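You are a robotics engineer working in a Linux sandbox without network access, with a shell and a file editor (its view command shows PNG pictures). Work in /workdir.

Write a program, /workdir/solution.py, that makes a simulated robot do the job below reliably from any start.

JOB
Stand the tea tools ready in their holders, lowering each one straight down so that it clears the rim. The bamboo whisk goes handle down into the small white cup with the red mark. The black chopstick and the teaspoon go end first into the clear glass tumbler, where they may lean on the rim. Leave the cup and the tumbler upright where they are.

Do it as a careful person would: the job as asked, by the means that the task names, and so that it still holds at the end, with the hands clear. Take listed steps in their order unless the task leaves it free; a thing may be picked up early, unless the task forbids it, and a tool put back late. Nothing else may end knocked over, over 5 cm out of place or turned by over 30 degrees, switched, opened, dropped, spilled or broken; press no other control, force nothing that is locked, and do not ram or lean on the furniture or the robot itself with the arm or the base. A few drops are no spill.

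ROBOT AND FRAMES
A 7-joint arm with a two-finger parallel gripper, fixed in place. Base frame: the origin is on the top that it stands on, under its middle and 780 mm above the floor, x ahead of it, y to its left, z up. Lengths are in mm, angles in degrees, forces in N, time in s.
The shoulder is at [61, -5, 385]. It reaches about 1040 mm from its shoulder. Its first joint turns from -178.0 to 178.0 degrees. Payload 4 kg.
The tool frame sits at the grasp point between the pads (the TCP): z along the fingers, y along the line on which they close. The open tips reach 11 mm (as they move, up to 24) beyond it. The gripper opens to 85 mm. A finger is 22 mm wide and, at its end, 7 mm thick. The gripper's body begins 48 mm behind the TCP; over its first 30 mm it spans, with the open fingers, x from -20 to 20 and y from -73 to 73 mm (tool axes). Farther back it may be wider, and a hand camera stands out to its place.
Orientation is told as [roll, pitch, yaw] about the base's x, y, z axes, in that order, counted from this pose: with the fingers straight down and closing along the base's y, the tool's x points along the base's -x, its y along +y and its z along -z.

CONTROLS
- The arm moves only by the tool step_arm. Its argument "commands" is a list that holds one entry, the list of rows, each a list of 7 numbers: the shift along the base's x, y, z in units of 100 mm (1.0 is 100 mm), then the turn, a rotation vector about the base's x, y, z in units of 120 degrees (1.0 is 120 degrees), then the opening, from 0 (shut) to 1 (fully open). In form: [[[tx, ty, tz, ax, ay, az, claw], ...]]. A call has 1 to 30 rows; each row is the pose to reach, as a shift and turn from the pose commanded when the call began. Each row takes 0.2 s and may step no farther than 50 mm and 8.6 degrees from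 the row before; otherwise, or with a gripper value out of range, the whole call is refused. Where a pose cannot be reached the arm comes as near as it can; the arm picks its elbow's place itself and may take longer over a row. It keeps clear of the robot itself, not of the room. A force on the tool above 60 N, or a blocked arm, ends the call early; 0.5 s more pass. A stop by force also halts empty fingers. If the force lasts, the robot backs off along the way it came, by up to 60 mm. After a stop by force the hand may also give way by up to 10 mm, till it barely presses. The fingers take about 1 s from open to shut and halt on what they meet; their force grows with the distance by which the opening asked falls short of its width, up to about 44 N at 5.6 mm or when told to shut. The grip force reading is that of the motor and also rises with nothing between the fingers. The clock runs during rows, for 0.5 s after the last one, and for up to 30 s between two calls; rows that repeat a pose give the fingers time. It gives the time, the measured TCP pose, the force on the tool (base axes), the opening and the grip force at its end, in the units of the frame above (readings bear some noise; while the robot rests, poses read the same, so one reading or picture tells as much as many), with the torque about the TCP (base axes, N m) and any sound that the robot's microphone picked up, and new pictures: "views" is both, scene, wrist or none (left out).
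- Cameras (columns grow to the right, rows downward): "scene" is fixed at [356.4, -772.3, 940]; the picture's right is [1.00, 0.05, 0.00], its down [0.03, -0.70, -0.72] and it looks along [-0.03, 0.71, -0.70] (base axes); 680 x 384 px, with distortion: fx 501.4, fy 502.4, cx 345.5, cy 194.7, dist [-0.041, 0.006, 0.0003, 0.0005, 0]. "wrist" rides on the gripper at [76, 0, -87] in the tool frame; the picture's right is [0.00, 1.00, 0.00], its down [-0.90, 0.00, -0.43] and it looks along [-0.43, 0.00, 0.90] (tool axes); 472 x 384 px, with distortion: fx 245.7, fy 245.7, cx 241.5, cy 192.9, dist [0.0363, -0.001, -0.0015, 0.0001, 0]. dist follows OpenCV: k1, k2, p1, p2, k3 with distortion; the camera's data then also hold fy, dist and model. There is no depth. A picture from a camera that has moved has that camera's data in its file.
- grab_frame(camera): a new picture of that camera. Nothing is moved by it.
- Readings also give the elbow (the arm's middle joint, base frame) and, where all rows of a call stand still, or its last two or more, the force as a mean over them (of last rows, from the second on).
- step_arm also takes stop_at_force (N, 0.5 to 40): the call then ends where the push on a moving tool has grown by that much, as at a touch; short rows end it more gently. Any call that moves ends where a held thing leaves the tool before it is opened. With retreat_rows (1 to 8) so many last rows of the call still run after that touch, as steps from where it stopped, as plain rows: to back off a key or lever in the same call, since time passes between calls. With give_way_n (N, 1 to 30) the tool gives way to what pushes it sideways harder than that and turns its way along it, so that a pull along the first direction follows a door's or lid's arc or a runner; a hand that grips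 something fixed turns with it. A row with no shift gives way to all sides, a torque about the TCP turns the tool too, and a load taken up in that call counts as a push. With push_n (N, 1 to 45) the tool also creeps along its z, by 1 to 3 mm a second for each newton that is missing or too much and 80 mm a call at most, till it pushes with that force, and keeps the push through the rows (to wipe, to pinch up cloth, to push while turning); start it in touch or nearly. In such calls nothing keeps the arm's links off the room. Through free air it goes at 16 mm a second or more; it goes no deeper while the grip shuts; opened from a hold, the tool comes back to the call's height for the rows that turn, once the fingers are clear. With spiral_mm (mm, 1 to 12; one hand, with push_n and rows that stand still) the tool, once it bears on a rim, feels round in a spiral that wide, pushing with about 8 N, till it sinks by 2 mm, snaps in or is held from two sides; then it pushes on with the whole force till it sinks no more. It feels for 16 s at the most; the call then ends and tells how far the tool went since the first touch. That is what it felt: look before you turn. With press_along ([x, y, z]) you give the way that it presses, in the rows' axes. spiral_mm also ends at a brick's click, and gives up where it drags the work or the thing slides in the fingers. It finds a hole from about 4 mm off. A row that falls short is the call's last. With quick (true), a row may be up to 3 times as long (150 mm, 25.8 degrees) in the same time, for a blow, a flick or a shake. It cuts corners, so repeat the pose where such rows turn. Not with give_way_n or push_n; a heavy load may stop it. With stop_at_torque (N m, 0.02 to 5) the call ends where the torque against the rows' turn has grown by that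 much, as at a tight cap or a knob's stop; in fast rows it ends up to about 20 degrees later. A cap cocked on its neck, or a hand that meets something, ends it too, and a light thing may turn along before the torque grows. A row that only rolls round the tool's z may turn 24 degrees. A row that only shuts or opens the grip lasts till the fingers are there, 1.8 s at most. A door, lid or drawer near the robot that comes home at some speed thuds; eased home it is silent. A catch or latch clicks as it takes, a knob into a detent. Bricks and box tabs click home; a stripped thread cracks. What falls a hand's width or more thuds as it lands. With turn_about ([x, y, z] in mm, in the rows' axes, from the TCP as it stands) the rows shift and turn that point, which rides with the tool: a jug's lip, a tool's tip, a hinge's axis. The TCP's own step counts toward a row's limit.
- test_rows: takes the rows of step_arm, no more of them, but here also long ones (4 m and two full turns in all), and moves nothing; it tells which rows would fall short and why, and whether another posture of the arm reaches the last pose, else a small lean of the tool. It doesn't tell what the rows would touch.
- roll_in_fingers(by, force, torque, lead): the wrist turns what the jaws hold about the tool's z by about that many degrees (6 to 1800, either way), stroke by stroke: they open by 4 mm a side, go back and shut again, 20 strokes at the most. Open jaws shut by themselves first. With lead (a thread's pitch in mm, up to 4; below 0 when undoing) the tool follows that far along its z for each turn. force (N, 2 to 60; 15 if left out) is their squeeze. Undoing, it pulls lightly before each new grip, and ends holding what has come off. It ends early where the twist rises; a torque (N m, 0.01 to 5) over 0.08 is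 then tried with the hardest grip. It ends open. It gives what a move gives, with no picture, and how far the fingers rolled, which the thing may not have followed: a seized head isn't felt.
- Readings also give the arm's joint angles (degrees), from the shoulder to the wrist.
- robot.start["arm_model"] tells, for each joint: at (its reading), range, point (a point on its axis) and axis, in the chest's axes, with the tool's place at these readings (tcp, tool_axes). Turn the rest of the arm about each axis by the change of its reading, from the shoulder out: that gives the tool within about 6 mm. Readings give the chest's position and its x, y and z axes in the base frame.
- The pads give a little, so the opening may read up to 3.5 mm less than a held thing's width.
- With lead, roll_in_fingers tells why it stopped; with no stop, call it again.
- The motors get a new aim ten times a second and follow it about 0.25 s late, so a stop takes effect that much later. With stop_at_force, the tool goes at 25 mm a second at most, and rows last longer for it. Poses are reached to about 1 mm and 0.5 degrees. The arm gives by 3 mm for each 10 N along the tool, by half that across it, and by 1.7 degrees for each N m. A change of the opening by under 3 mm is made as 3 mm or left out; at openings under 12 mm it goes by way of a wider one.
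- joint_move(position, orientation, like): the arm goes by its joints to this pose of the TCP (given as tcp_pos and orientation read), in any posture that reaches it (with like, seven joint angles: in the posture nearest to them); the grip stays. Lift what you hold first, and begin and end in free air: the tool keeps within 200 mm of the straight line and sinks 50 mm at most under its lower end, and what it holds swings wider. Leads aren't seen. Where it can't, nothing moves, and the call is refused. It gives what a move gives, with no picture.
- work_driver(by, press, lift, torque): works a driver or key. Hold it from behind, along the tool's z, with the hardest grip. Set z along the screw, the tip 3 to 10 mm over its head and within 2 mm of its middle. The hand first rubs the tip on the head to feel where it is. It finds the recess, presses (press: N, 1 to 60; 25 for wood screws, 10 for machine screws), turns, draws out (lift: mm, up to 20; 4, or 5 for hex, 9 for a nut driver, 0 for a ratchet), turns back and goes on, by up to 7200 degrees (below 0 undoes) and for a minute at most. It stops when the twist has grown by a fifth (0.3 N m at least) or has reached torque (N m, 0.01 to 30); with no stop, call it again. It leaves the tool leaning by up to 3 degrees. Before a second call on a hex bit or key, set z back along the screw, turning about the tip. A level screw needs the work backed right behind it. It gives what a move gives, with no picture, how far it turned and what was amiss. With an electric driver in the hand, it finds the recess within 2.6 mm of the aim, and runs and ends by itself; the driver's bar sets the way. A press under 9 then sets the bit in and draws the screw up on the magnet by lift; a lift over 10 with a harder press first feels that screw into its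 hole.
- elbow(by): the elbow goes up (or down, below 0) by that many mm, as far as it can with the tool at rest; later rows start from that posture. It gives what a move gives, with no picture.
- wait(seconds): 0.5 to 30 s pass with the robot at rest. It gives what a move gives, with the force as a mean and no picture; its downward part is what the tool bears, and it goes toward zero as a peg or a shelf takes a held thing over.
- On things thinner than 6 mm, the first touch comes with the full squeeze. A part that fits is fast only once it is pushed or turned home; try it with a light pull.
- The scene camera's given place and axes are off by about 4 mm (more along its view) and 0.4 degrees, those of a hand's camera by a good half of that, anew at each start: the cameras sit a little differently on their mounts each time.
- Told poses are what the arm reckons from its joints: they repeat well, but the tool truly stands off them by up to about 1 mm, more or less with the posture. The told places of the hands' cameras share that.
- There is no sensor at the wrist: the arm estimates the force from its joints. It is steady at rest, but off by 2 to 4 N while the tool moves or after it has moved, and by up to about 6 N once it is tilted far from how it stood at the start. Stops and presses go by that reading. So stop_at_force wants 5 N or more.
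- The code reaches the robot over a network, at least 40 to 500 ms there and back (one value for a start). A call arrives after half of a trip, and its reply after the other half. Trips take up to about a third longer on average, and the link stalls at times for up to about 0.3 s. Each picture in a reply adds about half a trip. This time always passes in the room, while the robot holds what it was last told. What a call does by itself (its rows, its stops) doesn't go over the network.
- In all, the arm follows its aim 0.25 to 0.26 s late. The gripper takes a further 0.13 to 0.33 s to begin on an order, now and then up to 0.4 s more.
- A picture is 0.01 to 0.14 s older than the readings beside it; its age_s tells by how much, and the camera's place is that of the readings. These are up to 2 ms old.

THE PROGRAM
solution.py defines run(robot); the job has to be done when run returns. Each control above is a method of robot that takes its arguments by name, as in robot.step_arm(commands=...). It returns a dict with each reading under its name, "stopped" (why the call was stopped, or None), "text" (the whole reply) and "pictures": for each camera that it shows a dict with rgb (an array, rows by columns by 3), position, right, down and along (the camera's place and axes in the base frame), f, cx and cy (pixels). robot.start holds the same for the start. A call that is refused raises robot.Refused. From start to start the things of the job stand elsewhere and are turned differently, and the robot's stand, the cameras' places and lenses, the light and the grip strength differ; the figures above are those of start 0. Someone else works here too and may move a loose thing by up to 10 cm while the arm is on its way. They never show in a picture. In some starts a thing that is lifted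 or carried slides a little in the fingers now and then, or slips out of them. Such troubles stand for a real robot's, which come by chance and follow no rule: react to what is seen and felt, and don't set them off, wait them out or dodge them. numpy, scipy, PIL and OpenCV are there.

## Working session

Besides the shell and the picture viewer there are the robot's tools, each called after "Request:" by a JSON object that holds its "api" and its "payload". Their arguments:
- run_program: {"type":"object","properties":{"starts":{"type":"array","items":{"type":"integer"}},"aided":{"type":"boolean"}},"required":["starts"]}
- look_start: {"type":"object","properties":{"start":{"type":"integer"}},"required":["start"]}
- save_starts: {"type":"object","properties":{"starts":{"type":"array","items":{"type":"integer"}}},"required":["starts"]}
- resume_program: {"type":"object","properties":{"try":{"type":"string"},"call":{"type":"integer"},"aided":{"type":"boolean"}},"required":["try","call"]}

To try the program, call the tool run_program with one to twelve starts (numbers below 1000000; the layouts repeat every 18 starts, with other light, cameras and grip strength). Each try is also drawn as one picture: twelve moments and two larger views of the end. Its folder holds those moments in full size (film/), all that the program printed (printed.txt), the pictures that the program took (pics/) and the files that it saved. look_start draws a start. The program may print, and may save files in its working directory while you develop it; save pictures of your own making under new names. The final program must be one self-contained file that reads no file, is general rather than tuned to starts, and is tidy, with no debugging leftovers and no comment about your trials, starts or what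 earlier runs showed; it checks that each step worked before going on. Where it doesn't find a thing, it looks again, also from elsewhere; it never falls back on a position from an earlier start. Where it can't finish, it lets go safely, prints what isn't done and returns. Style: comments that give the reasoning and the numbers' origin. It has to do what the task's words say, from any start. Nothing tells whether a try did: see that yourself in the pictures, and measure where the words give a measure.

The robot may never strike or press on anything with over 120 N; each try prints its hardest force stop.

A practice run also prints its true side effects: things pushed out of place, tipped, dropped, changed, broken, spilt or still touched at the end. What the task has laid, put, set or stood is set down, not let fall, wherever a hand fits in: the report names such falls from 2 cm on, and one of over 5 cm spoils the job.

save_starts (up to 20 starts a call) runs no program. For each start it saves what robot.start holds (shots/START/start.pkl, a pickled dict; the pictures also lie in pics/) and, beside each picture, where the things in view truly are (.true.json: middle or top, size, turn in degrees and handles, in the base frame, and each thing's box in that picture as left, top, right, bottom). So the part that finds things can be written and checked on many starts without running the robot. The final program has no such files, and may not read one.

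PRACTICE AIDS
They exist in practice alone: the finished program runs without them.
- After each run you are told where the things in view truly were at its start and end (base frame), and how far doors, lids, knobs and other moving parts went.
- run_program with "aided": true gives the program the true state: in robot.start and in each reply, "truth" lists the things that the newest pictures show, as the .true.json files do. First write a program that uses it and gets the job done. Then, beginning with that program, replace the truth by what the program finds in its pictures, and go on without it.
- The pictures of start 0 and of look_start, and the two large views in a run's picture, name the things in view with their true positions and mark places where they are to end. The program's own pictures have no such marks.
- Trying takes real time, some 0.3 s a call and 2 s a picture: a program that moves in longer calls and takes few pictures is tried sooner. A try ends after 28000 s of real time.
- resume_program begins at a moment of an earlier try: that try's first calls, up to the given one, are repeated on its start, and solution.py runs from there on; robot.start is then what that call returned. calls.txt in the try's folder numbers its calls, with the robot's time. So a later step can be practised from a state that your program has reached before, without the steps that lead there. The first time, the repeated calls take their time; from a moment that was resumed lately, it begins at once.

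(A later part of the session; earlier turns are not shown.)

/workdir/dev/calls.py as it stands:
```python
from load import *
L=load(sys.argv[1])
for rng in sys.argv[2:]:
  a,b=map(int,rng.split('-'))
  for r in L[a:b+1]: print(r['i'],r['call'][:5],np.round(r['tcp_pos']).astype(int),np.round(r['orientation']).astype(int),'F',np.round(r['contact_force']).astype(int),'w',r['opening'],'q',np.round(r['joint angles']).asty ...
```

Request:
{"api": "run_program", "payload": {"starts": [185,186,183,193,200,202,206,208,209,210,212,214]}}

```text
start 185: the program ran to its end; ended at 485 s after 368 calls; force stops 0; side effects: none; picture: runs/026_start185/film.png
truly, at the start (base frame, mm): bamboo whisk middle [477.0, 96.0, 54.0], turned -159.0 degrees; sake cup top [721.0, 217.0, 5.0], turned -90.0 degrees; teaspoon middle [426.0, -112.0, 7.0], turned -45.0 degrees; tumbler top [355.0, -155.0, 12.0], turned 126.0 degrees; chopstick middle [342.0, -58.0, 4.0], turned -135.0 degrees; plastic cup middle [574.0, 175.0, 146.0], turned -135.0 degrees; plastic cup middle [574.0, 175.0, 141.0], turned -135.0 degrees; plastic cup middle [574.0, 175.0, 136.0], turned -135.0 degrees; plastic cup middle [574.0, 175.0, 131.0], turned -135.0 degrees; plastic cup middle [574.0, 175.0, 126.0], turned -135.0 degrees; plastic cup middle [574.0, 175.0, 121.0], turned -135.0 degrees; plastic cup middle [574.0, 175.0, 116.0], turned -135.0 degrees; plastic cup middle [574.0, 175.0, 111.0], turned -135.0 degrees; small dish middle [633.0, -33.0, 12.0], turned -65.0 degrees; plastic cup middle [574.0, 175.0, 106.0], turned -135.0 degrees; plastic cup middle [574.0, 175.0, 101.0], turned -135.0 degrees
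truly, at the end (base frame, mm): bamboo whisk middle [723.0, 218.0, 59.0], turned -159.0 degrees; sake cup top [721.0, 217.0, 5.0], turned -90.0 degrees; teaspoon middle [369.0, -159.0, 66.0], turned -179.0 degrees; tumbler top [355.0, -155.0, 12.0], turned 126.0 degrees; chopstick middle [322.0, -131.0, 103.0], turned -33.0 degrees; plastic glove middle [196.0, -241.0, 2.0], its own corners [[163.0, -123.0, 0.0], [53.0, -215.0, 0.0], [122.0, -340.0, 16.0], [316.0, -269.0, 10.0]], 100% lying open; plastic glove middle [195.0, -252.0, 0.0], its own corners [[141.0, -126.0, 0.0], [49.0, -239.0, 0.0], [126.0, -366.0, 1.0], [329.0, -324.0, 0.0]], 100% lying open; tumbler middle [355.0, -155.0, 46.0], turned 126.0 degrees; plastic glove middle [383.0, -472.0, 0.0], its own corners [[289.0, -340.0, 0.0], [223.0, -484.0, 1.0], [421.0, -616.0, 0.0], [548.0, -442.0, 0.0]], 100% lying open; plastic glove middle [390.0, -473.0, 1.0], its own corners [[354.0, -334.0, 0.0], [237.0, -448.0, 1.0], [411.0, -614.0, 6.0], [544.0, -462.0, 6.0]], 100% lying open; steel mixing bowl middle [578.0, -266.0, 49.0], turned -135.0 degrees; kitchen scale middle [-11.0, -456.0, 9.0], turned -132.0 degrees
truly, parts that move: kettle lid turns from 0 (shut) to 82 (open) degrees: -0 at the start, -0 to -0 on the way, -0 at the end
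The teaspoon needs another attempt: the fingers did not get a good hold of it.
The whisk stands in the cup.
The chopstick stands in the tumbler.
The teaspoon stands in the tumbler.

start 186: the program ran to its end; ended at 531 s after 339 calls; force stops 0; side effects: none; picture: runs/026_start186/film.png
truly, at the start (base frame, mm): bamboo whisk middle [479.0, 9.0, 54.0], turned -19.0 degrees; sake cup top [765.0, 174.0, 5.0], turned -88.0 degrees; teaspoon middle [416.0, -73.0, 7.0], turned -42.0 degrees; tumbler top [357.0, -155.0, 12.0], turned -66.0 degrees; chopstick middle [337.0, -2.0, 4.0], turned -142.0 degrees; steel mixing bowl middle [578.0, -266.0, 49.0], turned -135.0 degrees; tumbler middle [357.0, -155.0, 46.0], turned -66.0 degrees; small dish middle [633.0, -33.0, 12.0], turned -65.0 degrees; small dish middle [698.0, -96.0, 12.0], turned -135.0 degrees; plastic cup middle [574.0, 175.0, 146.0], turned -135.0 degrees; plastic cup middle [574.0, 175.0, 141.0], turned -135.0 degrees; plastic cup middle [574.0, 175.0, 136.0], turned -135.0 degrees; plastic cup middle [574.0, 175.0, 131.0], turned -135.0 degrees; plastic cup middle [574.0, 175.0, 126.0], turned -135.0 degrees; plastic cup middle [574.0, 175.0, 121.0], turned -135.0 degrees; plastic cup middle [574.0, 175.0, 116.0], turned -135.0 degrees
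truly, at the end (base frame, mm): bamboo whisk middle [768.0, 175.0, 59.0], turned -114.0 degrees; sake cup top [765.0, 174.0, 5.0], turned -88.0 degrees; teaspoon middle [366.0, -146.0, 67.0], turned -126.0 degrees; tumbler top [357.0, -155.0, 12.0], turned -66.0 degrees; chopstick middle [323.0, -132.0, 104.0], turned -30.0 degrees; tumbler middle [357.0, -155.0, 46.0], turned -66.0 degrees; steel mixing bowl middle [578.0, -266.0, 49.0], turned -135.0 degrees; plastic glove middle [196.0, -241.0, 2.0], its own corners [[163.0, -123.0, 0.0], [53.0, -215.0, 0.0], [122.0, -340.0, 16.0], [316.0, -269.0, 10.0]], 100% lying open; plastic glove middle [195.0, -252.0, 0.0], its own corners [[141.0, -126.0, 0.0], [49.0, -239.0, 0.0], [126.0, -366.0, 1.0], [329.0, -324.0, 0.0]], 100% lying open; small dish middle [633.0, -33.0, 12.0], turned -65.0 degrees; plastic glove middle [383.0, -472.0, 0.0], its own corners [[289.0, -340.0, 0.0], [223.0, -484.0, 1.0], [421.0, -616.0, 0.0], [548.0, -442.0, 0.0]], 100% lying open; plastic glove middle [390.0, -473.0, 1.0], its own corners [[354.0, -334.0, 0.0], [237.0, -448.0, 1.0], [411.0, -614.0, 6.0], [544.0, -462.0, 6.0]], 100% lying open; small dish middle [698.0, -96.0, 12.0], turned -135.0 degrees; plastic cup middle [574.0, 175.0, 146.0], turned -135.0 degrees; plastic cup middle [574.0, 175.0, 141.0], turned -135.0 degrees; plastic cup middle [574.0, 175.0, 136.0], turned -135.0 degrees
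truly, parts that move: kettle lid turns from 0 (shut) to 82 (open) degrees: -0 at the start, -0 to -0 on the way, -0 at the end
The whisk stands in the cup.
The chopstick stands in the tumbler.
The teaspoon stands in the tumbler.

start 183: the program ran to its end; ended at 662 s after 428 calls; force stops 0; side effects: none; picture: runs/026_start183/film.png
truly, at the start (base frame, mm): bamboo whisk middle [497.0, 46.0, 54.0], turned 41.0 degrees; sake cup top [737.0, 274.0, 5.0], turned 154.0 degrees; teaspoon middle [474.0, -53.0, 7.0], turned 122.0 degrees; chopstick middle [368.0, 21.0, 4.0], turned -130.0 degrees; plastic cup middle [609.0, 210.0, 146.0], turned -135.0 degrees; plastic cup middle [609.0, 210.0, 141.0], turned -135.0 degrees; plastic cup middle [609.0, 210.0, 136.0], turned -135.0 degrees; plastic cup middle [609.0, 210.0, 131.0], turned -135.0 degrees; plastic cup middle [609.0, 210.0, 126.0], turned -135.0 degrees; plastic cup middle [609.0, 210.0, 121.0], turned -135.0 degrees; plastic cup middle [609.0, 210.0, 116.0], turned -135.0 degrees; plastic cup middle [609.0, 210.0, 111.0], turned -135.0 degrees; plastic cup middle [609.0, 210.0, 106.0], turned -135.0 degrees; plastic cup middle [609.0, 210.0, 101.0], turned -135.0 degrees; plastic cup middle [609.0, 210.0, 96.0], turned -135.0 degrees; plastic cup middle [609.0, 210.0, 92.0], turned -135.0 degrees
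truly, at the end (base frame, mm): bamboo whisk middle [737.0, 273.0, 59.0], turned 100.0 degrees; sake cup top [737.0, 274.0, 5.0], turned 154.0 degrees; teaspoon middle [406.0, -122.0, 67.0], turned -109.0 degrees; tumbler top [401.0, -134.0, 12.0], turned -163.0 degrees; chopstick middle [366.0, -111.0, 103.0], turned -29.0 degrees; tumbler middle [401.0, -134.0, 46.0], turned -163.0 degrees; plastic glove middle [231.0, -205.0, 2.0], its own corners [[198.0, -88.0, 0.0], [88.0, -180.0, 0.0], [157.0, -305.0, 16.0], [351.0, -233.0, 10.0]], 100% lying open; plastic glove middle [230.0, -217.0, 0.0], its own corners [[176.0, -90.0, 0.0], [84.0, -204.0, 0.0], [162.0, -331.0, 1.0], [365.0, -288.0, 0.0]], 100% lying open; steel mixing bowl middle [613.0, -231.0, 49.0], turned -135.0 degrees; plastic cup middle [609.0, 210.0, 146.0], turned -135.0 degrees; plastic cup middle [609.0, 210.0, 141.0], turned -135.0 degrees; plastic cup middle [609.0, 210.0, 136.0], turned -135.0 degrees; plastic cup middle [609.0, 210.0, 131.0], turned -135.0 degrees; plastic cup middle [609.0, 210.0, 126.0], turned -135.0 degrees; small dish middle [669.0, 3.0, 12.0], turned -65.0 degrees; plastic cup middle [609.0, 210.0, 121.0], turned -135.0 degrees
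truly, parts that move: kettle switch turns from 0 (shut) to 14 (open) degrees: 0 at the start, 0 to 0 on the way, 0 at the end; kettle lid turns from 0 (shut) to 82 (open) degrees: -0 at the start, -0 to -0 on the way, -0 at the end
The whisk needs another attempt: it is no longer where it was.
The whisk stands in the cup.
The chopstick stands in the tumbler.
The teaspoon stands in the tumbler.

start 193: the program ran to its end; ended at 330 s after 270 calls; force stops 0; side effects: none; picture: runs/026_start193/film.png
truly, at the start (base frame, mm): bamboo whisk middle [673.0, 214.0, 54.0], turned 53.0 degrees; sake cup top [746.0, 419.0, 5.0], turned -32.0 degrees; teaspoon middle [583.0, 185.0, 7.0], turned 155.0 degrees; chopstick middle [424.0, 33.0, 4.0], turned -45.0 degrees; plastic cup middle [715.0, 316.0, 146.0], turned -135.0 degrees; plastic cup middle [715.0, 316.0, 141.0], turned -135.0 degrees; plastic cup middle [715.0, 316.0, 136.0], turned -135.0 degrees; plastic cup middle [715.0, 316.0, 131.0], turned -135.0 degrees; plastic cup middle [715.0, 316.0, 126.0], turned -135.0 degrees; plastic cup middle [715.0, 316.0, 121.0], turned -135.0 degrees; plastic cup middle [715.0, 316.0, 116.0], turned -135.0 degrees; plastic cup middle [715.0, 316.0, 111.0], turned -135.0 degrees; plastic cup middle [715.0, 316.0, 106.0], turned -135.0 degrees; plastic cup middle [715.0, 316.0, 101.0], turned -135.0 degrees; plastic cup middle [715.0, 316.0, 96.0], turned -135.0 degrees; plastic cup middle [715.0, 316.0, 92.0], turned -135.0 degrees
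truly, at the end (base frame, mm): bamboo whisk middle [551.0, 200.0, 25.0], turned 156.0 degrees; sake cup top [746.0, 419.0, 5.0], turned -32.0 degrees; teaspoon middle [584.0, 186.0, 7.0], turned 155.0 degrees; chopstick middle [432.0, 88.0, 104.0], turned -146.0 degrees; plastic cup middle [715.0, 316.0, 146.0], turned -135.0 degrees; plastic cup middle [715.0, 316.0, 141.0], turned -135.0 degrees; plastic cup middle [715.0, 316.0, 136.0], turned -135.0 degrees; plastic cup middle [715.0, 316.0, 131.0], turned -135.0 degrees; plastic cup middle [715.0, 316.0, 126.0], turned -135.0 degrees; plastic cup middle [715.0, 316.0, 121.0], turned -135.0 degrees; plastic cup middle [715.0, 316.0, 116.0], turned -135.0 degrees; plastic cup middle [715.0, 316.0, 111.0], turned -135.0 degrees; plastic cup middle [715.0, 316.0, 106.0], turned -135.0 degrees; plastic cup middle [715.0, 316.0, 101.0], turned -135.0 degrees; plastic cup middle [715.0, 316.0, 96.0], turned -135.0 degrees; plastic cup middle [715.0, 316.0, 92.0], turned -135.0 degrees
truly, parts that move: kettle switch turns from 0 (shut) to 14 (open) degrees: 0 at the start, 0 to 0 on the way, 0 at the end; kettle lid turns from 0 (shut) to 82 (open) degrees: -0 at the start, -0 to -0 on the way, -0 at the end; kitchen scale tare button slides from 0 (shut) to 2 (open) mm: -0 at the start, -0 to -0 on the way, -0 at the end
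The whisk needs another attempt: it is no longer where it was.
NOT DONE: the whisk is not known to stand in the cup: there is no clear way to take it to its place.
The chopstick stands in the tumbler.
NOT DONE: the teaspoon is not known to stand in the tumbler: there is no clear way to take it to its place.

start 200: the program ran to its end; ended at 803 s after 574 calls; force stops 0; side effects: none; picture: runs/026_start200/film.png
truly, at the start (base frame, mm): bamboo whisk middle [512.0, 68.0, 54.0], turned 44.0 degrees; sake cup top [833.0, 115.0, 5.0], turned -12.0 degrees; teaspoon middle [458.0, -29.0, 7.0], turned 170.0 degrees; chopstick middle [339.0, -28.0, 4.0], turned -135.0 degrees; small dish middle [633.0, -33.0, 12.0], turned -65.0 degrees; plastic cup middle [574.0, 175.0, 146.0], turned -135.0 degrees; plastic cup middle [574.0, 175.0, 141.0], turned -135.0 degrees; steel mixing bowl middle [578.0, -266.0, 49.0], turned -135.0 degrees; tumbler middle [371.0, -125.0, 46.0], turned 153.0 degrees; plastic cup middle [574.0, 175.0, 136.0], turned -135.0 degrees; plastic cup middle [574.0, 175.0, 131.0], turned -135.0 degrees; plastic cup middle [574.0, 175.0, 126.0], turned -135.0 degrees; plastic cup middle [574.0, 175.0, 121.0], turned -135.0 degrees; small dish middle [698.0, -96.0, 12.0], turned -135.0 degrees; plastic cup middle [574.0, 175.0, 116.0], turned -135.0 degrees; plastic cup middle [574.0, 175.0, 111.0], turned -135.0 degrees
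truly, at the end (base frame, mm): bamboo whisk middle [830.0, 110.0, 59.0], turned 7.0 degrees; sake cup top [833.0, 115.0, 5.0], turned -12.0 degrees; teaspoon middle [380.0, -110.0, 70.0], turned -130.0 degrees; tumbler top [371.0, -125.0, 12.0], turned 153.0 degrees; chopstick middle [333.0, -109.0, 103.0], turned -29.0 degrees; tumbler middle [371.0, -125.0, 46.0], turned 153.0 degrees; plastic glove middle [196.0, -241.0, 2.0], its own corners [[163.0, -123.0, 0.0], [53.0, -215.0, 0.0], [122.0, -340.0, 16.0], [316.0, -269.0, 10.0]], 100% lying open; plastic glove middle [195.0, -252.0, 0.0], its own corners [[141.0, -126.0, 0.0], [49.0, -239.0, 0.0], [126.0, -366.0, 1.0], [329.0, -324.0, 0.0]], 100% lying open; steel mixing bowl middle [578.0, -266.0, 49.0], turned -135.0 degrees; plastic glove middle [383.0, -472.0, 0.0], its own corners [[289.0, -340.0, 0.0], [223.0, -484.0, 1.0], [421.0, -616.0, 0.0], [548.0, -442.0, 0.0]], 100% lying open; plastic glove middle [390.0, -473.0, 1.0], its own corners [[354.0, -334.0, 0.0], [237.0, -448.0, 1.0], [411.0, -614.0, 6.0], [544.0, -462.0, 6.0]], 100% lying open
truly, parts that move: kettle lid turns from 0 (shut) to 82 (open) degrees: -0 at the start, -0 to -0 on the way, -0 at the end; kettle switch turns from 0 (shut) to 14 (open) degrees: 0 at the start, 0 to 0 on the way, 0 at the end
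The whisk needs another attempt: it is no longer where it was.
The whisk needs another attempt: it is no longer where it was.
The whisk stands in the cup.
The chopstick stands in the tumbler.
The teaspoon stands in the tumbler.

start 202: the program ran to its end; ended at 408 s after 325 calls; force stops 0; side effects: none; picture: runs/026_start202/film.png
truly, at the start (base frame, mm): bamboo whisk middle [382.0, -269.0, 54.0], turned 6.0 degrees; sake cup top [669.0, -316.0, 5.0], turned -92.0 degrees; teaspoon middle [320.0, -400.0, 7.0], turned -180.0 degrees; chopstick middle [133.0, -211.0, 4.0], turned 78.0 degrees; steel mixing bowl middle [220.0, -597.0, 49.0], turned -180.0 degrees; tumbler middle [260.0, -286.0, 46.0], turned 174.0 degrees; small dish middle [425.0, -471.0, 12.0], turned -110.0 degrees; small dish middle [426.0, -562.0, 12.0], turned -180.0 degrees; plastic glove middle [-32.0, -309.0, 2.0], its own corners [[28.0, -202.0, 0.0], [-115.0, -190.0, 0.0], [-155.0, -326.0, 16.0], [33.0, -414.0, 10.0]], 100% lying open; plastic glove middle [-40.0, -316.0, 0.0], its own corners [[10.0, -188.0, 0.0], [-135.0, -204.0, 0.0], [-170.0, -348.0, 1.0], [4.0, -462.0, 0.0]], 100% lying open; plastic glove middle [-63.0, -605.0, 0.0], its own corners [[-36.0, -444.0, 0.0], [-185.0, -500.0, 1.0], [-138.0, -733.0, 0.0], [74.0, -700.0, 0.0]], 100% lying open; plastic glove middle [-59.0, -610.0, 1.0], its own corners [[14.0, -487.0, 0.0], [-150.0, -485.0, 1.0], [-144.0, -725.0, 6.0], [58.0, -712.0, 6.0]], 100% lying open; plastic cup middle [529.0, -282.0, 146.0], turned 180.0 degrees; plastic cup middle [529.0, -282.0, 141.0], turned -180.0 degrees; tea bowl middle [534.0, -436.0, 30.0], turned -180.0 degrees; plastic cup middle [529.0, -282.0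, 136.0], turned -180.0 degrees
truly, at the end (base frame, mm): bamboo whisk middle [672.0, -315.0, 59.0], turned 6.0 degrees; sake cup top [669.0, -316.0, 5.0], turned -92.0 degrees; teaspoon middle [273.0, -288.0, 68.0], turned -177.0 degrees; tumbler top [260.0, -286.0, 12.0], turned 174.0 degrees; chopstick middle [254.0, -245.0, 103.0], turned -73.0 degrees; tumbler middle [260.0, -286.0, 46.0], turned 174.0 degrees; plastic cup middle [529.0, -282.0, 146.0], turned 180.0 degrees; plastic cup middle [529.0, -282.0, 141.0], turned -180.0 degrees; plastic cup middle [529.0, -282.0, 136.0], turned -180.0 degrees; plastic cup middle [529.0, -282.0, 131.0], turned -180.0 degrees; plastic cup middle [529.0, -282.0, 126.0], turned 180.0 degrees; plastic cup middle [529.0, -282.0, 121.0], turned 180.0 degrees; plastic cup middle [529.0, -282.0, 116.0], turned 180.0 degrees; plastic cup middle [529.0, -282.0, 111.0], turned 180.0 degrees; plastic cup middle [529.0, -282.0, 106.0], turned 180.0 degrees; plastic cup middle [529.0, -282.0, 101.0], turned 180.0 degrees
The whisk stands in the cup.
The chopstick stands in the tumbler.
The teaspoon stands in the tumbler.

start 206: the program ran to its end; ended at 459 s after 371 calls; force stops 0; side effects: none; picture: runs/026_start206/film.png
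truly, at the start (base frame, mm): bamboo whisk middle [499.0, 101.0, 54.0], turned 94.0 degrees; sake cup top [700.0, 256.0, 5.0], turned 24.0 degrees; teaspoon middle [509.0, -56.0, 7.0], turned -135.0 degrees; tumbler top [368.0, -168.0, 12.0], turned 64.0 degrees; chopstick middle [325.0, -6.0, 4.0], turned 38.0 degrees; tumbler middle [368.0, -168.0, 46.0], turned 64.0 degrees; plastic glove middle [196.0, -241.0, 2.0], its own corners [[163.0, -123.0, 0.0], [53.0, -215.0, 0.0], [122.0, -340.0, 16.0], [316.0, -269.0, 10.0]], 100% lying open; plastic glove middle [195.0, -252.0, 0.0], its own corners [[141.0, -126.0, 0.0], [49.0, -239.0, 0.0], [126.0, -366.0, 1.0], [329.0, -324.0, 0.0]], 100% lying open; steel mixing bowl middle [578.0, -266.0, 49.0], turned -135.0 degrees; plastic glove middle [383.0, -472.0, 0.0], its own corners [[289.0, -340.0, 0.0], [223.0, -484.0, 1.0], [421.0, -616.0, 0.0], [548.0, -442.0, 0.0]], 100% lying open; plastic glove middle [390.0, -473.0, 1.0], its own corners [[354.0, -334.0, 0.0], [237.0, -448.0, 1.0], [411.0, -614.0, 6.0], [544.0, -462.0, 6.0]], 100% lying open
truly, at the end (base frame, mm): bamboo whisk middle [701.0, 258.0, 59.0], turned 99.0 degrees; sake cup top [700.0, 256.0, 5.0], turned 24.0 degrees; teaspoon middle [384.0, -138.0, 80.0], turned -119.0 degrees; tumbler top [368.0, -168.0, 12.0], turned 64.0 degrees; chopstick middle [332.0, -146.0, 104.0], turned 149.0 degrees; tumbler middle [368.0, -168.0, 46.0], turned 64.0 degrees; steel mixing bowl middle [578.0, -266.0, 49.0], turned -135.0 degrees; plastic glove middle [196.0, -241.0, 2.0], its own corners [[163.0, -123.0, 0.0], [53.0, -215.0, 0.0], [122.0, -340.0, 16.0], [316.0, -269.0, 10.0]], 100% lying open; small dish middle [633.0, -33.0, 12.0], turned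 -65.0 degrees; plastic glove middle [195.0, -252.0, 0.0], its own corners [[141.0, -126.0, 0.0], [49.0, -239.0, 0.0], [126.0, -366.0, 1.0], [329.0, -324.0, 0.0]], 100% lying open; small dish middle [698.0, -96.0, 12.0], turned -135.0 degrees; plastic glove middle [383.0, -472.0, 0.0], its own corners [[289.0, -340.0, 0.0], [223.0, -484.0, 1.0], [421.0, -616.0, 0.0], [548.0, -442.0, 0.0]], 100% lying open; plastic glove middle [390.0, -473.0, 1.0], its own corners [[354.0, -334.0, 0.0], [237.0, -448.0, 1.0], [411.0, -614.0, 6.0], [544.0, -462.0, 6.0]], 100% lying open; plastic cup middle [574.0, 175.0, 146.0], turned -135.0 degrees; plastic cup middle [574.0, 175.0, 141.0], turned -135.0 degrees; plastic cup middle [574.0, 175.0, 136.0], turned -135.0 degrees
truly, parts that move: kettle lid turns from 0 (shut) to 82 (open) degrees: -0 at the start, -0 to -0 on the way, -0 at the end; kettle switch turns from 0 (shut) to 14 (open) degrees: 0 at the start, 0 to 0 on the way, 0 at the end
The whisk needs another attempt: it is no longer where it was.
The whisk stands in the cup.
The chopstick stands in the tumbler.
The teaspoon stands in the tumbler.

start 208: the program ran to its end; ended at 927 s after 614 calls; force stops 0; side effects: none; picture: runs/026_start208/film.png
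truly, at the start (base frame, mm): bamboo whisk middle [502.0, 69.0, 54.0], turned 107.0 degrees; sake cup top [667.0, 243.0, 5.0], turned -68.0 degrees; teaspoon middle [529.0, -11.0, 7.0], turned 44.0 degrees; chopstick middle [340.0, -9.0, 4.0], turned -131.0 degrees; plastic cup middle [574.0, 175.0, 146.0], turned -135.0 degrees; plastic cup middle [574.0, 175.0, 141.0], turned -135.0 degrees; plastic cup middle [574.0, 175.0, 136.0], turned -135.0 degrees; plastic cup middle [574.0, 175.0, 131.0], turned -135.0 degrees; plastic cup middle [574.0, 175.0, 126.0], turned -135.0 degrees; plastic cup middle [574.0, 175.0, 121.0], turned -135.0 degrees; plastic cup middle [574.0, 175.0, 116.0], turned -135.0 degrees; plastic cup middle [574.0, 175.0, 111.0], turned -135.0 degrees; plastic cup middle [574.0, 175.0, 106.0], turned -135.0 degrees; plastic cup middle [574.0, 175.0, 101.0], turned -135.0 degrees; plastic cup middle [574.0, 175.0, 96.0], turned -135.0 degrees; plastic cup middle [574.0, 175.0, 92.0], turned -135.0 degrees
truly, at the end (base frame, mm): bamboo whisk middle [665.0, 245.0, 59.0], turned 24.0 degrees; sake cup top [667.0, 243.0, 5.0], turned -68.0 degrees; teaspoon middle [381.0, -111.0, 69.0], turned 37.0 degrees; chopstick middle [363.0, -75.0, 104.0], turned -31.0 degrees; plastic glove middle [196.0, -241.0, 2.0], its own corners [[163.0, -123.0, 0.0], [53.0, -215.0, 0.0], [122.0, -340.0, 16.0], [316.0, -269.0, 10.0]], 100% lying open; plastic glove middle [195.0, -252.0, 0.0], its own corners [[141.0, -126.0, 0.0], [49.0, -239.0, 0.0], [126.0, -366.0, 1.0], [329.0, -324.0, 0.0]], 100% lying open; tumbler middle [393.0, -103.0, 46.0], turned 134.0 degrees; steel mixing bowl middle [578.0, -266.0, 49.0], turned -135.0 degrees; plastic glove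 middle [383.0, -472.0, 0.0], its own corners [[289.0, -340.0, 0.0], [223.0, -484.0, 1.0], [421.0, -616.0, 0.0], [548.0, -442.0, 0.0]], 100% lying open; plastic glove middle [390.0, -473.0, 1.0], its own corners [[354.0, -334.0, 0.0], [237.0, -448.0, 1.0], [411.0, -614.0, 6.0], [544.0, -462.0, 6.0]], 100% lying open
truly, parts that move: kettle switch turns from 0 (shut) to 14 (open) degrees: 0 at the start, 0 to 0 on the way, 0 at the end; kettle lid turns from 0 (shut) to 82 (open) degrees: -0 at the start, -0 to -0 on the way, -0 at the end
The whisk needs another attempt: it is no longer where it was.
The whisk needs another attempt: the move ended early (stopped in row 3: the held thing left the tool; the commanded pose is now the measured one).
The chopstick needs another attempt: the move ended early (stopped in row 11: the held thing left the tool; the commanded pose is now the measured one).
The teaspoon needs another attempt: there is nothing to set it on.
The teaspoon needs another attempt: the move ended early (stopped in row 5: the held thing left the tool; the commanded pose is now the measured one).
The whisk stands in the cup.
The chopstick stands in the tumbler.
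The teaspoon stands in the tumbler.

start 209: the program ran to its end; ended at 416 s after 325 calls; force stops 0; side effects: none; picture: runs/026_start209/film.png
truly, at the start (base frame, mm): bamboo whisk middle [454.0, 99.0, 54.0], turned 107.0 degrees; sake cup top [734.0, 195.0, 5.0], turned 3.0 degrees; teaspoon middle [477.0, -41.0, 7.0], turned -117.0 degrees; chopstick middle [310.0, -20.0, 4.0], turned 55.0 degrees; plastic cup middle [574.0, 175.0, 146.0], turned -135.0 degrees; plastic cup middle [574.0, 175.0, 141.0], turned -135.0 degrees; plastic cup middle [574.0, 175.0, 136.0], turned -135.0 degrees; plastic cup middle [574.0, 175.0, 131.0], turned -135.0 degrees; plastic cup middle [574.0, 175.0, 126.0], turned -135.0 degrees; plastic cup middle [574.0, 175.0, 121.0], turned -135.0 degrees; plastic cup middle [574.0, 175.0, 116.0], turned -135.0 degrees; plastic cup middle [574.0, 175.0, 111.0], turned -135.0 degrees; plastic cup middle [574.0, 175.0, 106.0], turned -135.0 degrees; plastic cup middle [574.0, 175.0, 101.0], turned -135.0 degrees; plastic cup middle [574.0, 175.0, 96.0], turned -135.0 degrees; plastic cup middle [574.0, 175.0, 92.0], turned -135.0 degrees
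truly, at the end (base frame, mm): bamboo whisk middle [736.0, 194.0, 59.0], turned 68.0 degrees; sake cup top [734.0, 195.0, 5.0], turned 3.0 degrees; teaspoon middle [369.0, -121.0, 80.0], turned -88.0 degrees; tumbler top [369.0, -154.0, 12.0], turned 140.0 degrees; chopstick middle [411.0, -153.0, 106.0], turned 2.0 degrees; tumbler middle [369.0, -154.0, 46.0], turned 140.0 degrees; plastic glove middle [196.0, -241.0, 2.0], its own corners [[163.0, -123.0, 0.0], [53.0, -215.0, 0.0], [122.0, -340.0, 16.0], [316.0, -269.0, 10.0]], 100% lying open; plastic glove middle [195.0, -252.0, 0.0], its own corners [[141.0, -126.0, 0.0], [49.0, -239.0, 0.0], [126.0, -366.0, 1.0], [329.0, -324.0, 0.0]], 100% lying open; steel mixing bowl middle [578.0, -266.0, 49.0], turned -135.0 degrees; plastic glove middle [383.0, -472.0, 0.0], its own corners [[289.0, -340.0, 0.0], [223.0, -484.0, 1.0], [421.0, -616.0, 0.0], [548.0, -442.0, 0.0]], 100% lying open; plastic glove middle [390.0, -473.0, 1.0], its own corners [[354.0, -334.0, 0.0], [237.0, -448.0, 1.0], [411.0, -614.0, 6.0], [544.0, -462.0, 6.0]], 100% lying open; small dish middle [633.0, -33.0, 12.0], turned -65.0 degrees
truly, parts that move: kettle lid turns from 0 (shut) to 82 (open) degrees: -0 at the start, -0 to -0 on the way, -0 at the end; kettle switch turns from 0 (shut) to 14 (open) degrees: 0 at the start, 0 to 0 on the way, 0 at the end
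The whisk stands in the cup.
The chopstick stands in the tumbler.
The teaspoon stands in the tumbler.

start 210: the program ran to its end; ended at 555 s after 384 calls; force stops 0; side effects: none; picture: runs/026_start210/film.png
truly, at the start (base frame, mm): bamboo whisk middle [518.0, 35.0, 54.0], turned 128.0 degrees; sake cup top [670.0, 247.0, 5.0], turned 121.0 degrees; teaspoon middle [473.0, -108.0, 7.0], turned -122.0 degrees; chopstick middle [320.0, 5.0, 4.0], turned -132.0 degrees; plastic cup middle [574.0, 175.0, 146.0], turned -135.0 degrees; plastic cup middle [574.0, 175.0, 141.0], turned -135.0 degrees; plastic cup middle [574.0, 175.0, 136.0], turned -135.0 degrees; plastic cup middle [574.0, 175.0, 131.0], turned -135.0 degrees; plastic cup middle [574.0, 175.0, 126.0], turned -135.0 degrees; plastic cup middle [574.0, 175.0, 121.0], turned -135.0 degrees; plastic cup middle [574.0, 175.0, 116.0], turned -135.0 degrees; plastic cup middle [574.0, 175.0, 111.0], turned -135.0 degrees; plastic cup middle [574.0, 175.0, 106.0], turned -135.0 degrees; plastic cup middle [574.0, 175.0, 101.0], turned -135.0 degrees; plastic cup middle [574.0, 175.0, 96.0], turned -135.0 degrees; plastic cup middle [574.0, 175.0, 92.0], turned -135.0 degrees
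truly, at the end (base frame, mm): bamboo whisk middle [669.0, 249.0, 59.0], turned 132.0 degrees; sake cup top [670.0, 247.0, 5.0], turned 121.0 degrees; teaspoon middle [410.0, -7.0, 80.0], turned -58.0 degrees; tumbler top [407.0, -36.0, 12.0], turned -177.0 degrees; chopstick middle [365.0, -41.0, 103.0], turned -2.0 degrees; tumbler middle [407.0, -36.0, 46.0], turned -177.0 degrees; plastic cup middle [574.0, 175.0, 146.0], turned -135.0 degrees; plastic cup middle [574.0, 175.0, 141.0], turned -135.0 degrees; plastic cup middle [574.0, 175.0, 136.0], turned -135.0 degrees; plastic cup middle [574.0, 175.0, 131.0], turned -135.0 degrees; plastic cup middle [574.0, 175.0, 126.0], turned -135.0 degrees; plastic cup middle [574.0, 175.0, 121.0], turned -135.0 degrees; plastic cup middle [574.0, 175.0, 116.0], turned -135.0 degrees; small dish middle [633.0, -33.0, 12.0], turned -65.0 degrees; plastic cup middle [574.0, 175.0, 111.0], turned -135.0 degrees; plastic cup middle [574.0, 175.0, 106.0], turned -135.0 degrees
truly, parts that move: kettle switch turns from 0 (shut) to 14 (open) degrees: 0 at the start, 0 to 0 on the way, 0 at the end; kettle lid turns from 0 (shut) to 82 (open) degrees: -0 at the start, -0 to -0 on the way, -0 at the end
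The teaspoon needs another attempt: the move ended early (stopped in row 1: the held thing left the tool; the commanded pose is now the measured one).
The whisk stands in the cup.
The chopstick stands in the tumbler.
The teaspoon stands in the tumbler.

start 212: the program ran to its end; ended at 481 s after 335 calls; force stops 0; side effects: none; picture: runs/026_start212/film.png
truly, at the start (base frame, mm): bamboo whisk middle [499.0, 81.0, 54.0], turned -126.0 degrees; sake cup top [672.0, 269.0, 5.0], turned 163.0 degrees; teaspoon middle [474.0, -23.0, 7.0], turned -66.0 degrees; tumbler top [390.0, -153.0, 12.0], turned -132.0 degrees; chopstick middle [339.0, -28.0, 4.0], turned -135.0 degrees; steel mixing bowl middle [578.0, -266.0, 49.0], turned -135.0 degrees; tumbler middle [390.0, -153.0, 46.0], turned -132.0 degrees; small dish middle [633.0, -33.0, 12.0], turned -65.0 degrees; small dish middle [698.0, -96.0, 12.0], turned -135.0 degrees; plastic cup middle [574.0, 175.0, 146.0], turned -135.0 degrees; plastic glove middle [390.0, -473.0, 1.0], its own corners [[354.0, -334.0, 0.0], [237.0, -448.0, 1.0], [411.0, -614.0, 6.0], [544.0, -462.0, 6.0]], 100% lying open; plastic glove middle [383.0, -472.0, 0.0], its own corners [[289.0, -340.0, 0.0], [223.0, -484.0, 1.0], [421.0, -616.0, 0.0], [548.0, -442.0, 0.0]], 100% lying open; plastic cup middle [574.0, 175.0, 141.0], turned -135.0 degrees; plastic cup middle [574.0, 175.0, 136.0], turned -135.0 degrees; plastic cup middle [574.0, 175.0, 131.0], turned -135.0 degrees; plastic cup middle [574.0, 175.0, 126.0], turned -135.0 degrees
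truly, at the end (base frame, mm): bamboo whisk middle [670.0, 272.0, 59.0], turned -117.0 degrees; sake cup top [672.0, 269.0, 5.0], turned 163.0 degrees; teaspoon middle [410.0, -125.0, 80.0], turned -124.0 degrees; tumbler top [390.0, -153.0, 12.0], turned -132.0 degrees; chopstick middle [354.0, -133.0, 102.0], turned -30.0 degrees; tumbler middle [390.0, -153.0, 46.0], turned -132.0 degrees; plastic glove middle [196.0, -241.0, 2.0], its own corners [[163.0, -123.0, 0.0], [53.0, -215.0, 0.0], [122.0, -340.0, 16.0], [316.0, -269.0, 10.0]], 100% lying open; plastic glove middle [195.0, -252.0, 0.0], its own corners [[141.0, -126.0, 0.0], [49.0, -239.0, 0.0], [126.0, -366.0, 1.0], [329.0, -324.0, 0.0]], 100% lying open; steel mixing bowl middle [578.0, -266.0, 49.0], turned -135.0 degrees; plastic glove middle [383.0, -472.0, 0.0], its own corners [[289.0, -340.0, 0.0], [223.0, -484.0, 1.0], [421.0, -616.0, 0.0], [548.0, -442.0, 0.0]], 100% lying open; plastic glove middle [390.0, -473.0, 1.0], its own corners [[354.0, -334.0, 0.0], [237.0, -448.0, 1.0], [411.0, -614.0, 6.0], [544.0, -462.0, 6.0]], 100% lying open
truly, parts that move: kettle lid turns from 0 (shut) to 82 (open) degrees: -0 at the start, -0 to -0 on the way, -0 at the end; kettle switch turns from 0 (shut) to 14 (open) degrees: 0 at the start, 0 to 0 on the way, 0 at the end
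The whisk stands in the cup.
The chopstick stands in the tumbler.
The teaspoon stands in the tumbler.

start 214: the program ran to its end; ended at 515 s after 373 calls; force stops 0; side effects: none; picture: runs/026_start214/film.png
truly, at the start (base frame, mm): bamboo whisk middle [503.0, 99.0, 54.0], turned 3.0 degrees; sake cup top [640.0, 301.0, 5.0], turned -44.0 degrees; teaspoon middle [451.0, -42.0, 7.0], turned -24.0 degrees; chopstick middle [339.0, -28.0, 4.0], turned -135.0 degrees; plastic cup middle [574.0, 175.0, 146.0], turned -135.0 degrees; plastic cup middle [574.0, 175.0, 141.0], turned -135.0 degrees; plastic cup middle [574.0, 175.0, 136.0], turned -135.0 degrees; plastic cup middle [574.0, 175.0, 131.0], turned -135.0 degrees; plastic cup middle [574.0, 175.0, 126.0], turned -135.0 degrees; plastic cup middle [574.0, 175.0, 121.0], turned -135.0 degrees; plastic cup middle [574.0, 175.0, 116.0], turned -135.0 degrees; plastic cup middle [574.0, 175.0, 111.0], turned -135.0 degrees; plastic cup middle [574.0, 175.0, 106.0], turned -135.0 degrees; plastic cup middle [574.0, 175.0, 101.0], turned -135.0 degrees; plastic cup middle [574.0, 175.0, 96.0], turned -135.0 degrees; plastic cup middle [574.0, 175.0, 92.0], turned -135.0 degrees
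truly, at the end (base frame, mm): bamboo whisk middle [641.0, 300.0, 59.0], turned 16.0 degrees; sake cup top [640.0, 301.0, 5.0], turned -45.0 degrees; teaspoon middle [355.0, -139.0, 67.0], turned -117.0 degrees; tumbler top [350.0, -151.0, 12.0], turned 60.0 degrees; chopstick middle [314.0, -130.0, 102.0], turned -27.0 degrees; plastic glove middle [196.0, -241.0, 2.0], its own corners [[163.0, -123.0, 0.0], [53.0, -215.0, 0.0], [122.0, -340.0, 16.0], [316.0, -269.0, 10.0]], 100% lying open; plastic glove middle [195.0, -252.0, 0.0], its own corners [[141.0, -126.0, 0.0], [49.0, -239.0, 0.0], [126.0, -366.0, 1.0], [329.0, -324.0, 0.0]], 100% lying open; tumbler middle [350.0, -151.0, 46.0], turned 60.0 degrees; plastic glove middle [383.0, -472.0, 0.0], its own corners [[289.0, -340.0, 0.0], [223.0, -484.0, 1.0], [421.0, -616.0, 0.0], [548.0, -442.0, 0.0]], 100% lying open; plastic glove middle [390.0, -473.0, 1.0], its own corners [[354.0, -334.0, 0.0], [237.0, -448.0, 1.0], [411.0, -614.0, 6.0], [544.0, -462.0, 6.0]], 100% lying open; kitchen scale middle [-11.0, -456.0, 9.0], turned -132.0 degrees; steel mixing bowl middle [578.0, -266.0, 49.0], turned -135.0 degrees
truly, parts that move: kettle switch turns from 0 (shut) to 14 (open) degrees: 0 at the start, 0 to 0 on the way, 0 at the end; kettle lid turns from 0 (shut) to 82 (open) degrees: -0 at the start, -0 to -0 on the way, -0 at the end
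The whisk needs another attempt: it is no longer where it was.
The whisk stands in the cup.
The chopstick stands in the tumbler.
The teaspoon stands in the tumbler.
```

```bash
cd /workdir; cut -c1-200 runs/026_start193/notes.txt; cat dev/t121.py | head -30
```

```text
32 t41 survey 13 [ 1.3 -1.6 -1.   0.   0.1 -0.1] <tumbl 472,110,46 t0 h-180> <cup 746,420,22 t0 h-180> <whisk 675,216,54 t0 h-180> <chops 423,37,3 t90 h-45> <teasp 585,187,6 t90 h154> ['mix', 'cup', '
41 t83 look cup 1.02 <cup 748,422,22 t0 h-180>
47 t91 look whisk 0.45 <whisk 675,215,54 t0 h-180>
47 t91 plan cost 23.4 flip 0 along 95 hand [160. -40. -17.] to [745. 423. 104. 140. -40. -17.] final [0. 0.]
52 t109 close 100 0.23 [-2.1  1.6  0. ] 0 1.00
54 t111 close 45 -0.00 [0. 0. 0.] 0 1.00
54 t111 SETBACK it is no longer where it was
54 t111 open | w 74.5 F 3.5
64 t128 look cup 0.98 <cup 748,422,22 t0 h-180>
70 t136 look whisk 1.39 <whisk 552,201,21 t79 h-120>
77 t148 look whisk 1.82 <whisk 552,201,21 t79 h-119>
78 t153 SETBACK there is no clear way to take it to its place
84 t162 look tumbler 0.93 <tumbl 472,110,46 t0 h-180>
93 t171 look chopstick 0.53 <chops 423,37,3 t90 h-45>
94 t175 plan cost 3.6 flip 1 along 128 hand [135.  30.  -0.] to [456. 138. 153. 120. -60.  -0.] final [  0. -35.]
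99 t193 close 100 0.37 [0.3 0.3 0. ] 0.05 1.00
101 t194 close 45 0.40 [0.8 0.8 0. ] 0.11 1.00
103 t200 touch 0.02 | w 21.6 F 0.0
105 t202 grip 5.37 | w 4.9 F -1.3
108 t210 above | w 4.9 F 3.5
111 t219 touch -2.74 | w 4.9 F 5.2
113 t222 placed | w 4.9 F 5.6
114 t224 open | w 21.9 F 4.3
125 t241 look tumbler 0.81 <tumbl 472,110,46 t0 h-180>
133 t250 look chopstick 0.50 <chops 437,90,102 t39 h35>
139 t259 look tumbler 0.85 <tumbl 472,110,46 t0 h-180>
146 t268 look teaspoon 0.18 <teasp 584,188,6 t90 h155>
146 t268 SETBACK there is no clear way to take it to its place
153 t281 look cup 0.98 <cup 748,422,22 t0 h-180>
160 t290 look whisk 1.97 <whisk 553,201,21 t79 h-120>
160 t290 SETBACK there is no clear way to take it to its place
166 t302 look tumbler 0.82 <tumbl 472,110,46 t0 h-180>
173 t310 look chopstick 0.48 <chops 437,89,102 t39 h35>
179 t319 look tumbler 0.76 <tumbl 472,110,46 t0 h-180>
186 t327 look teaspoon 0.17 <teasp 583,188,6 t90 h155>
187 t330 SETBACK there is no clear way to take it to its place
from common import *
def setup(run,i,name):
    L=load(run); ev=[e for e in L[0]['events'] if e['i']==i and e['args'][0]=='plan'][0]
    d=Dummy(); d.start=dict(L[0]); a=Arm(d); a.reading=L[i]; a.pose=pose_of(*a.measured,a.outward(a.measured[0])+a.joints[6])
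    sc=scene_at(ev); sc.arm=a
    return Planner(a,sc,sc.known[name],sc.known[HOLDERS[name]],Counter())
if __name__=='__main__':
    P=setup('18_121',47,'whisk'); print([(t.name,t.foot.round()) for t in P.things if 'cup' in t.name]); rows=[]
    for g in dict.fromkeys(o[1] for o in crown_grasps(P.tool)):
        _,downs=P.in_cup(); up=g.hand(subdivide(way(downs,downs,*P.descent(downs)[::-1]),25,20)); first=up[:,0]
        gap=gaps(hand_balls(g.spread),up,P.things); wrist=first[:,:3]-WRIST*axes(first)[...,2]
        reach=norm(wrist-P.arm.kinematics.shoulder); c=P.hand_cost(up,g)
        rows+=[(round(c[k],1),g.bend,g.skew,downs[k,3],round(gap[k]),round(reach[k])) for k in range(len(c))]
    for r in sorted(rows)[:25]: print(*r)
```

View /workdir/runs/026_start193/film.png

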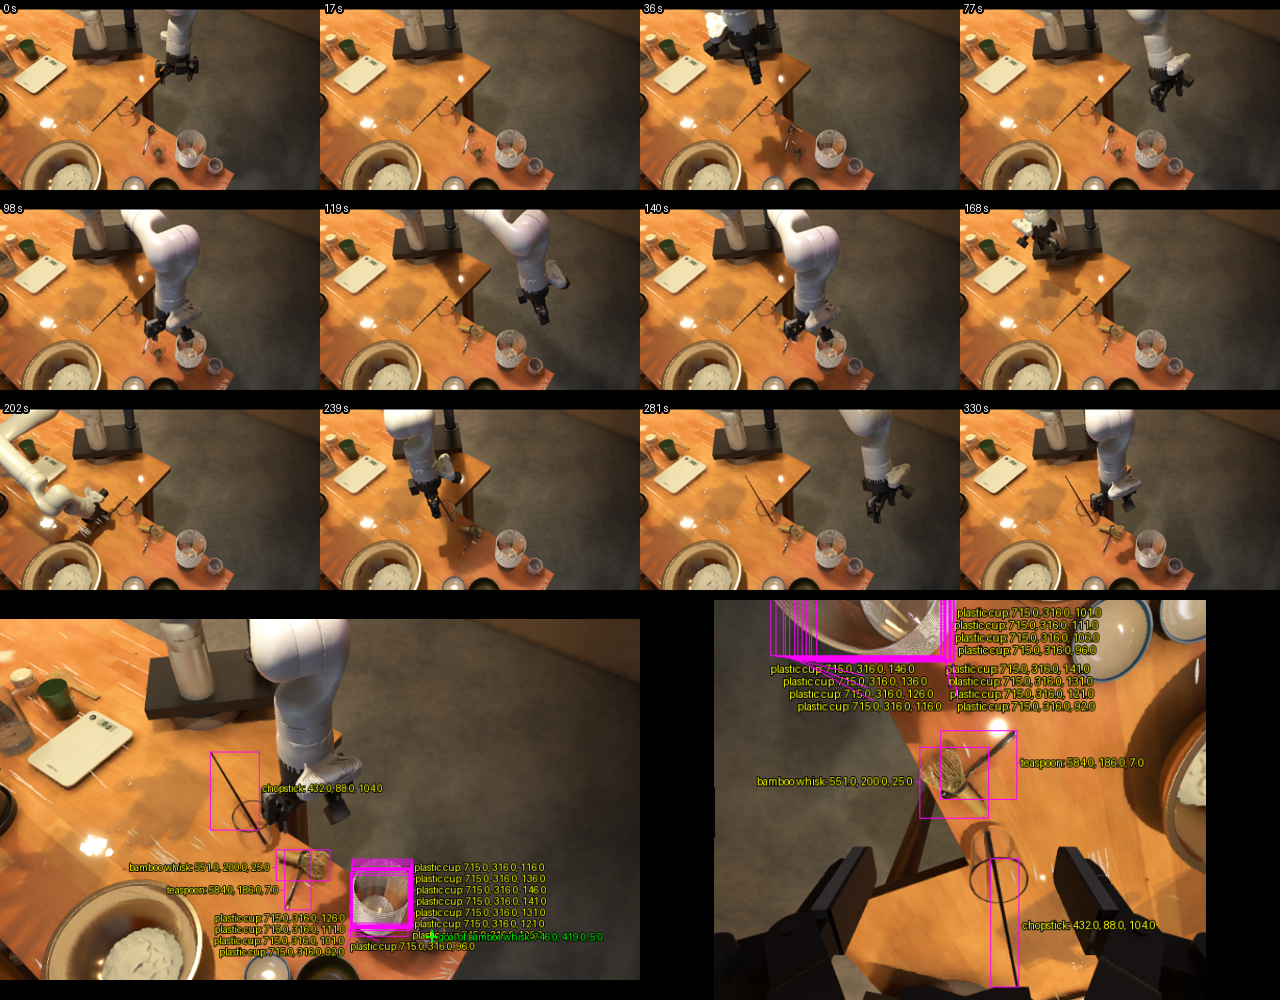

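```bash
cd /workdir; python3 dev/load.py 4 1 26_193:52,54,70,77; python3 dev/calls.py 26_193 50-56
```

```text
50 step_ [671 215 268] [ 22 -38 -34] F [ 0 -1  2] w 74.5 q [ 18  37 -16 102  88  28  50] el [300  72 723] 
51 step_ [672 214 198] [ 22 -38 -34] F [ 1 -2  2] w 74.5 q [ 19  44 -14 104 107  29  29] el [339  92 686] 
52 grab_ [672 214 198] [ 22 -38 -34] F [ 1 -2  2] w 74.5 q [ 19  44 -14 104 107  29  29] el [339  92 686] 
53 step_ [670 216 144] [ 22 -38 -34] F [1 0 4] w 74.5 q [ 18  52 -16 104 119  33  17] el [374  98 648] 
54 grab_ [670 216 144] [ 22 -38 -34] F [1 0 4] w 74.5 q [ 18  52 -16 104 119  33  17] el [374  98 648] 
55 step_ [669 216 268] [ 22 -38 -34] F [ 1 -2  1] w 74.5 q [ 19  36 -14 102  87  27  49] el [297  76 724] 
56 step_ [669 216 268] [ 22 -38 -34] F [ 1 -2  1] w 85.3 q [ 19  36 -14 102  87  27  49] el [297  76 724] 
```

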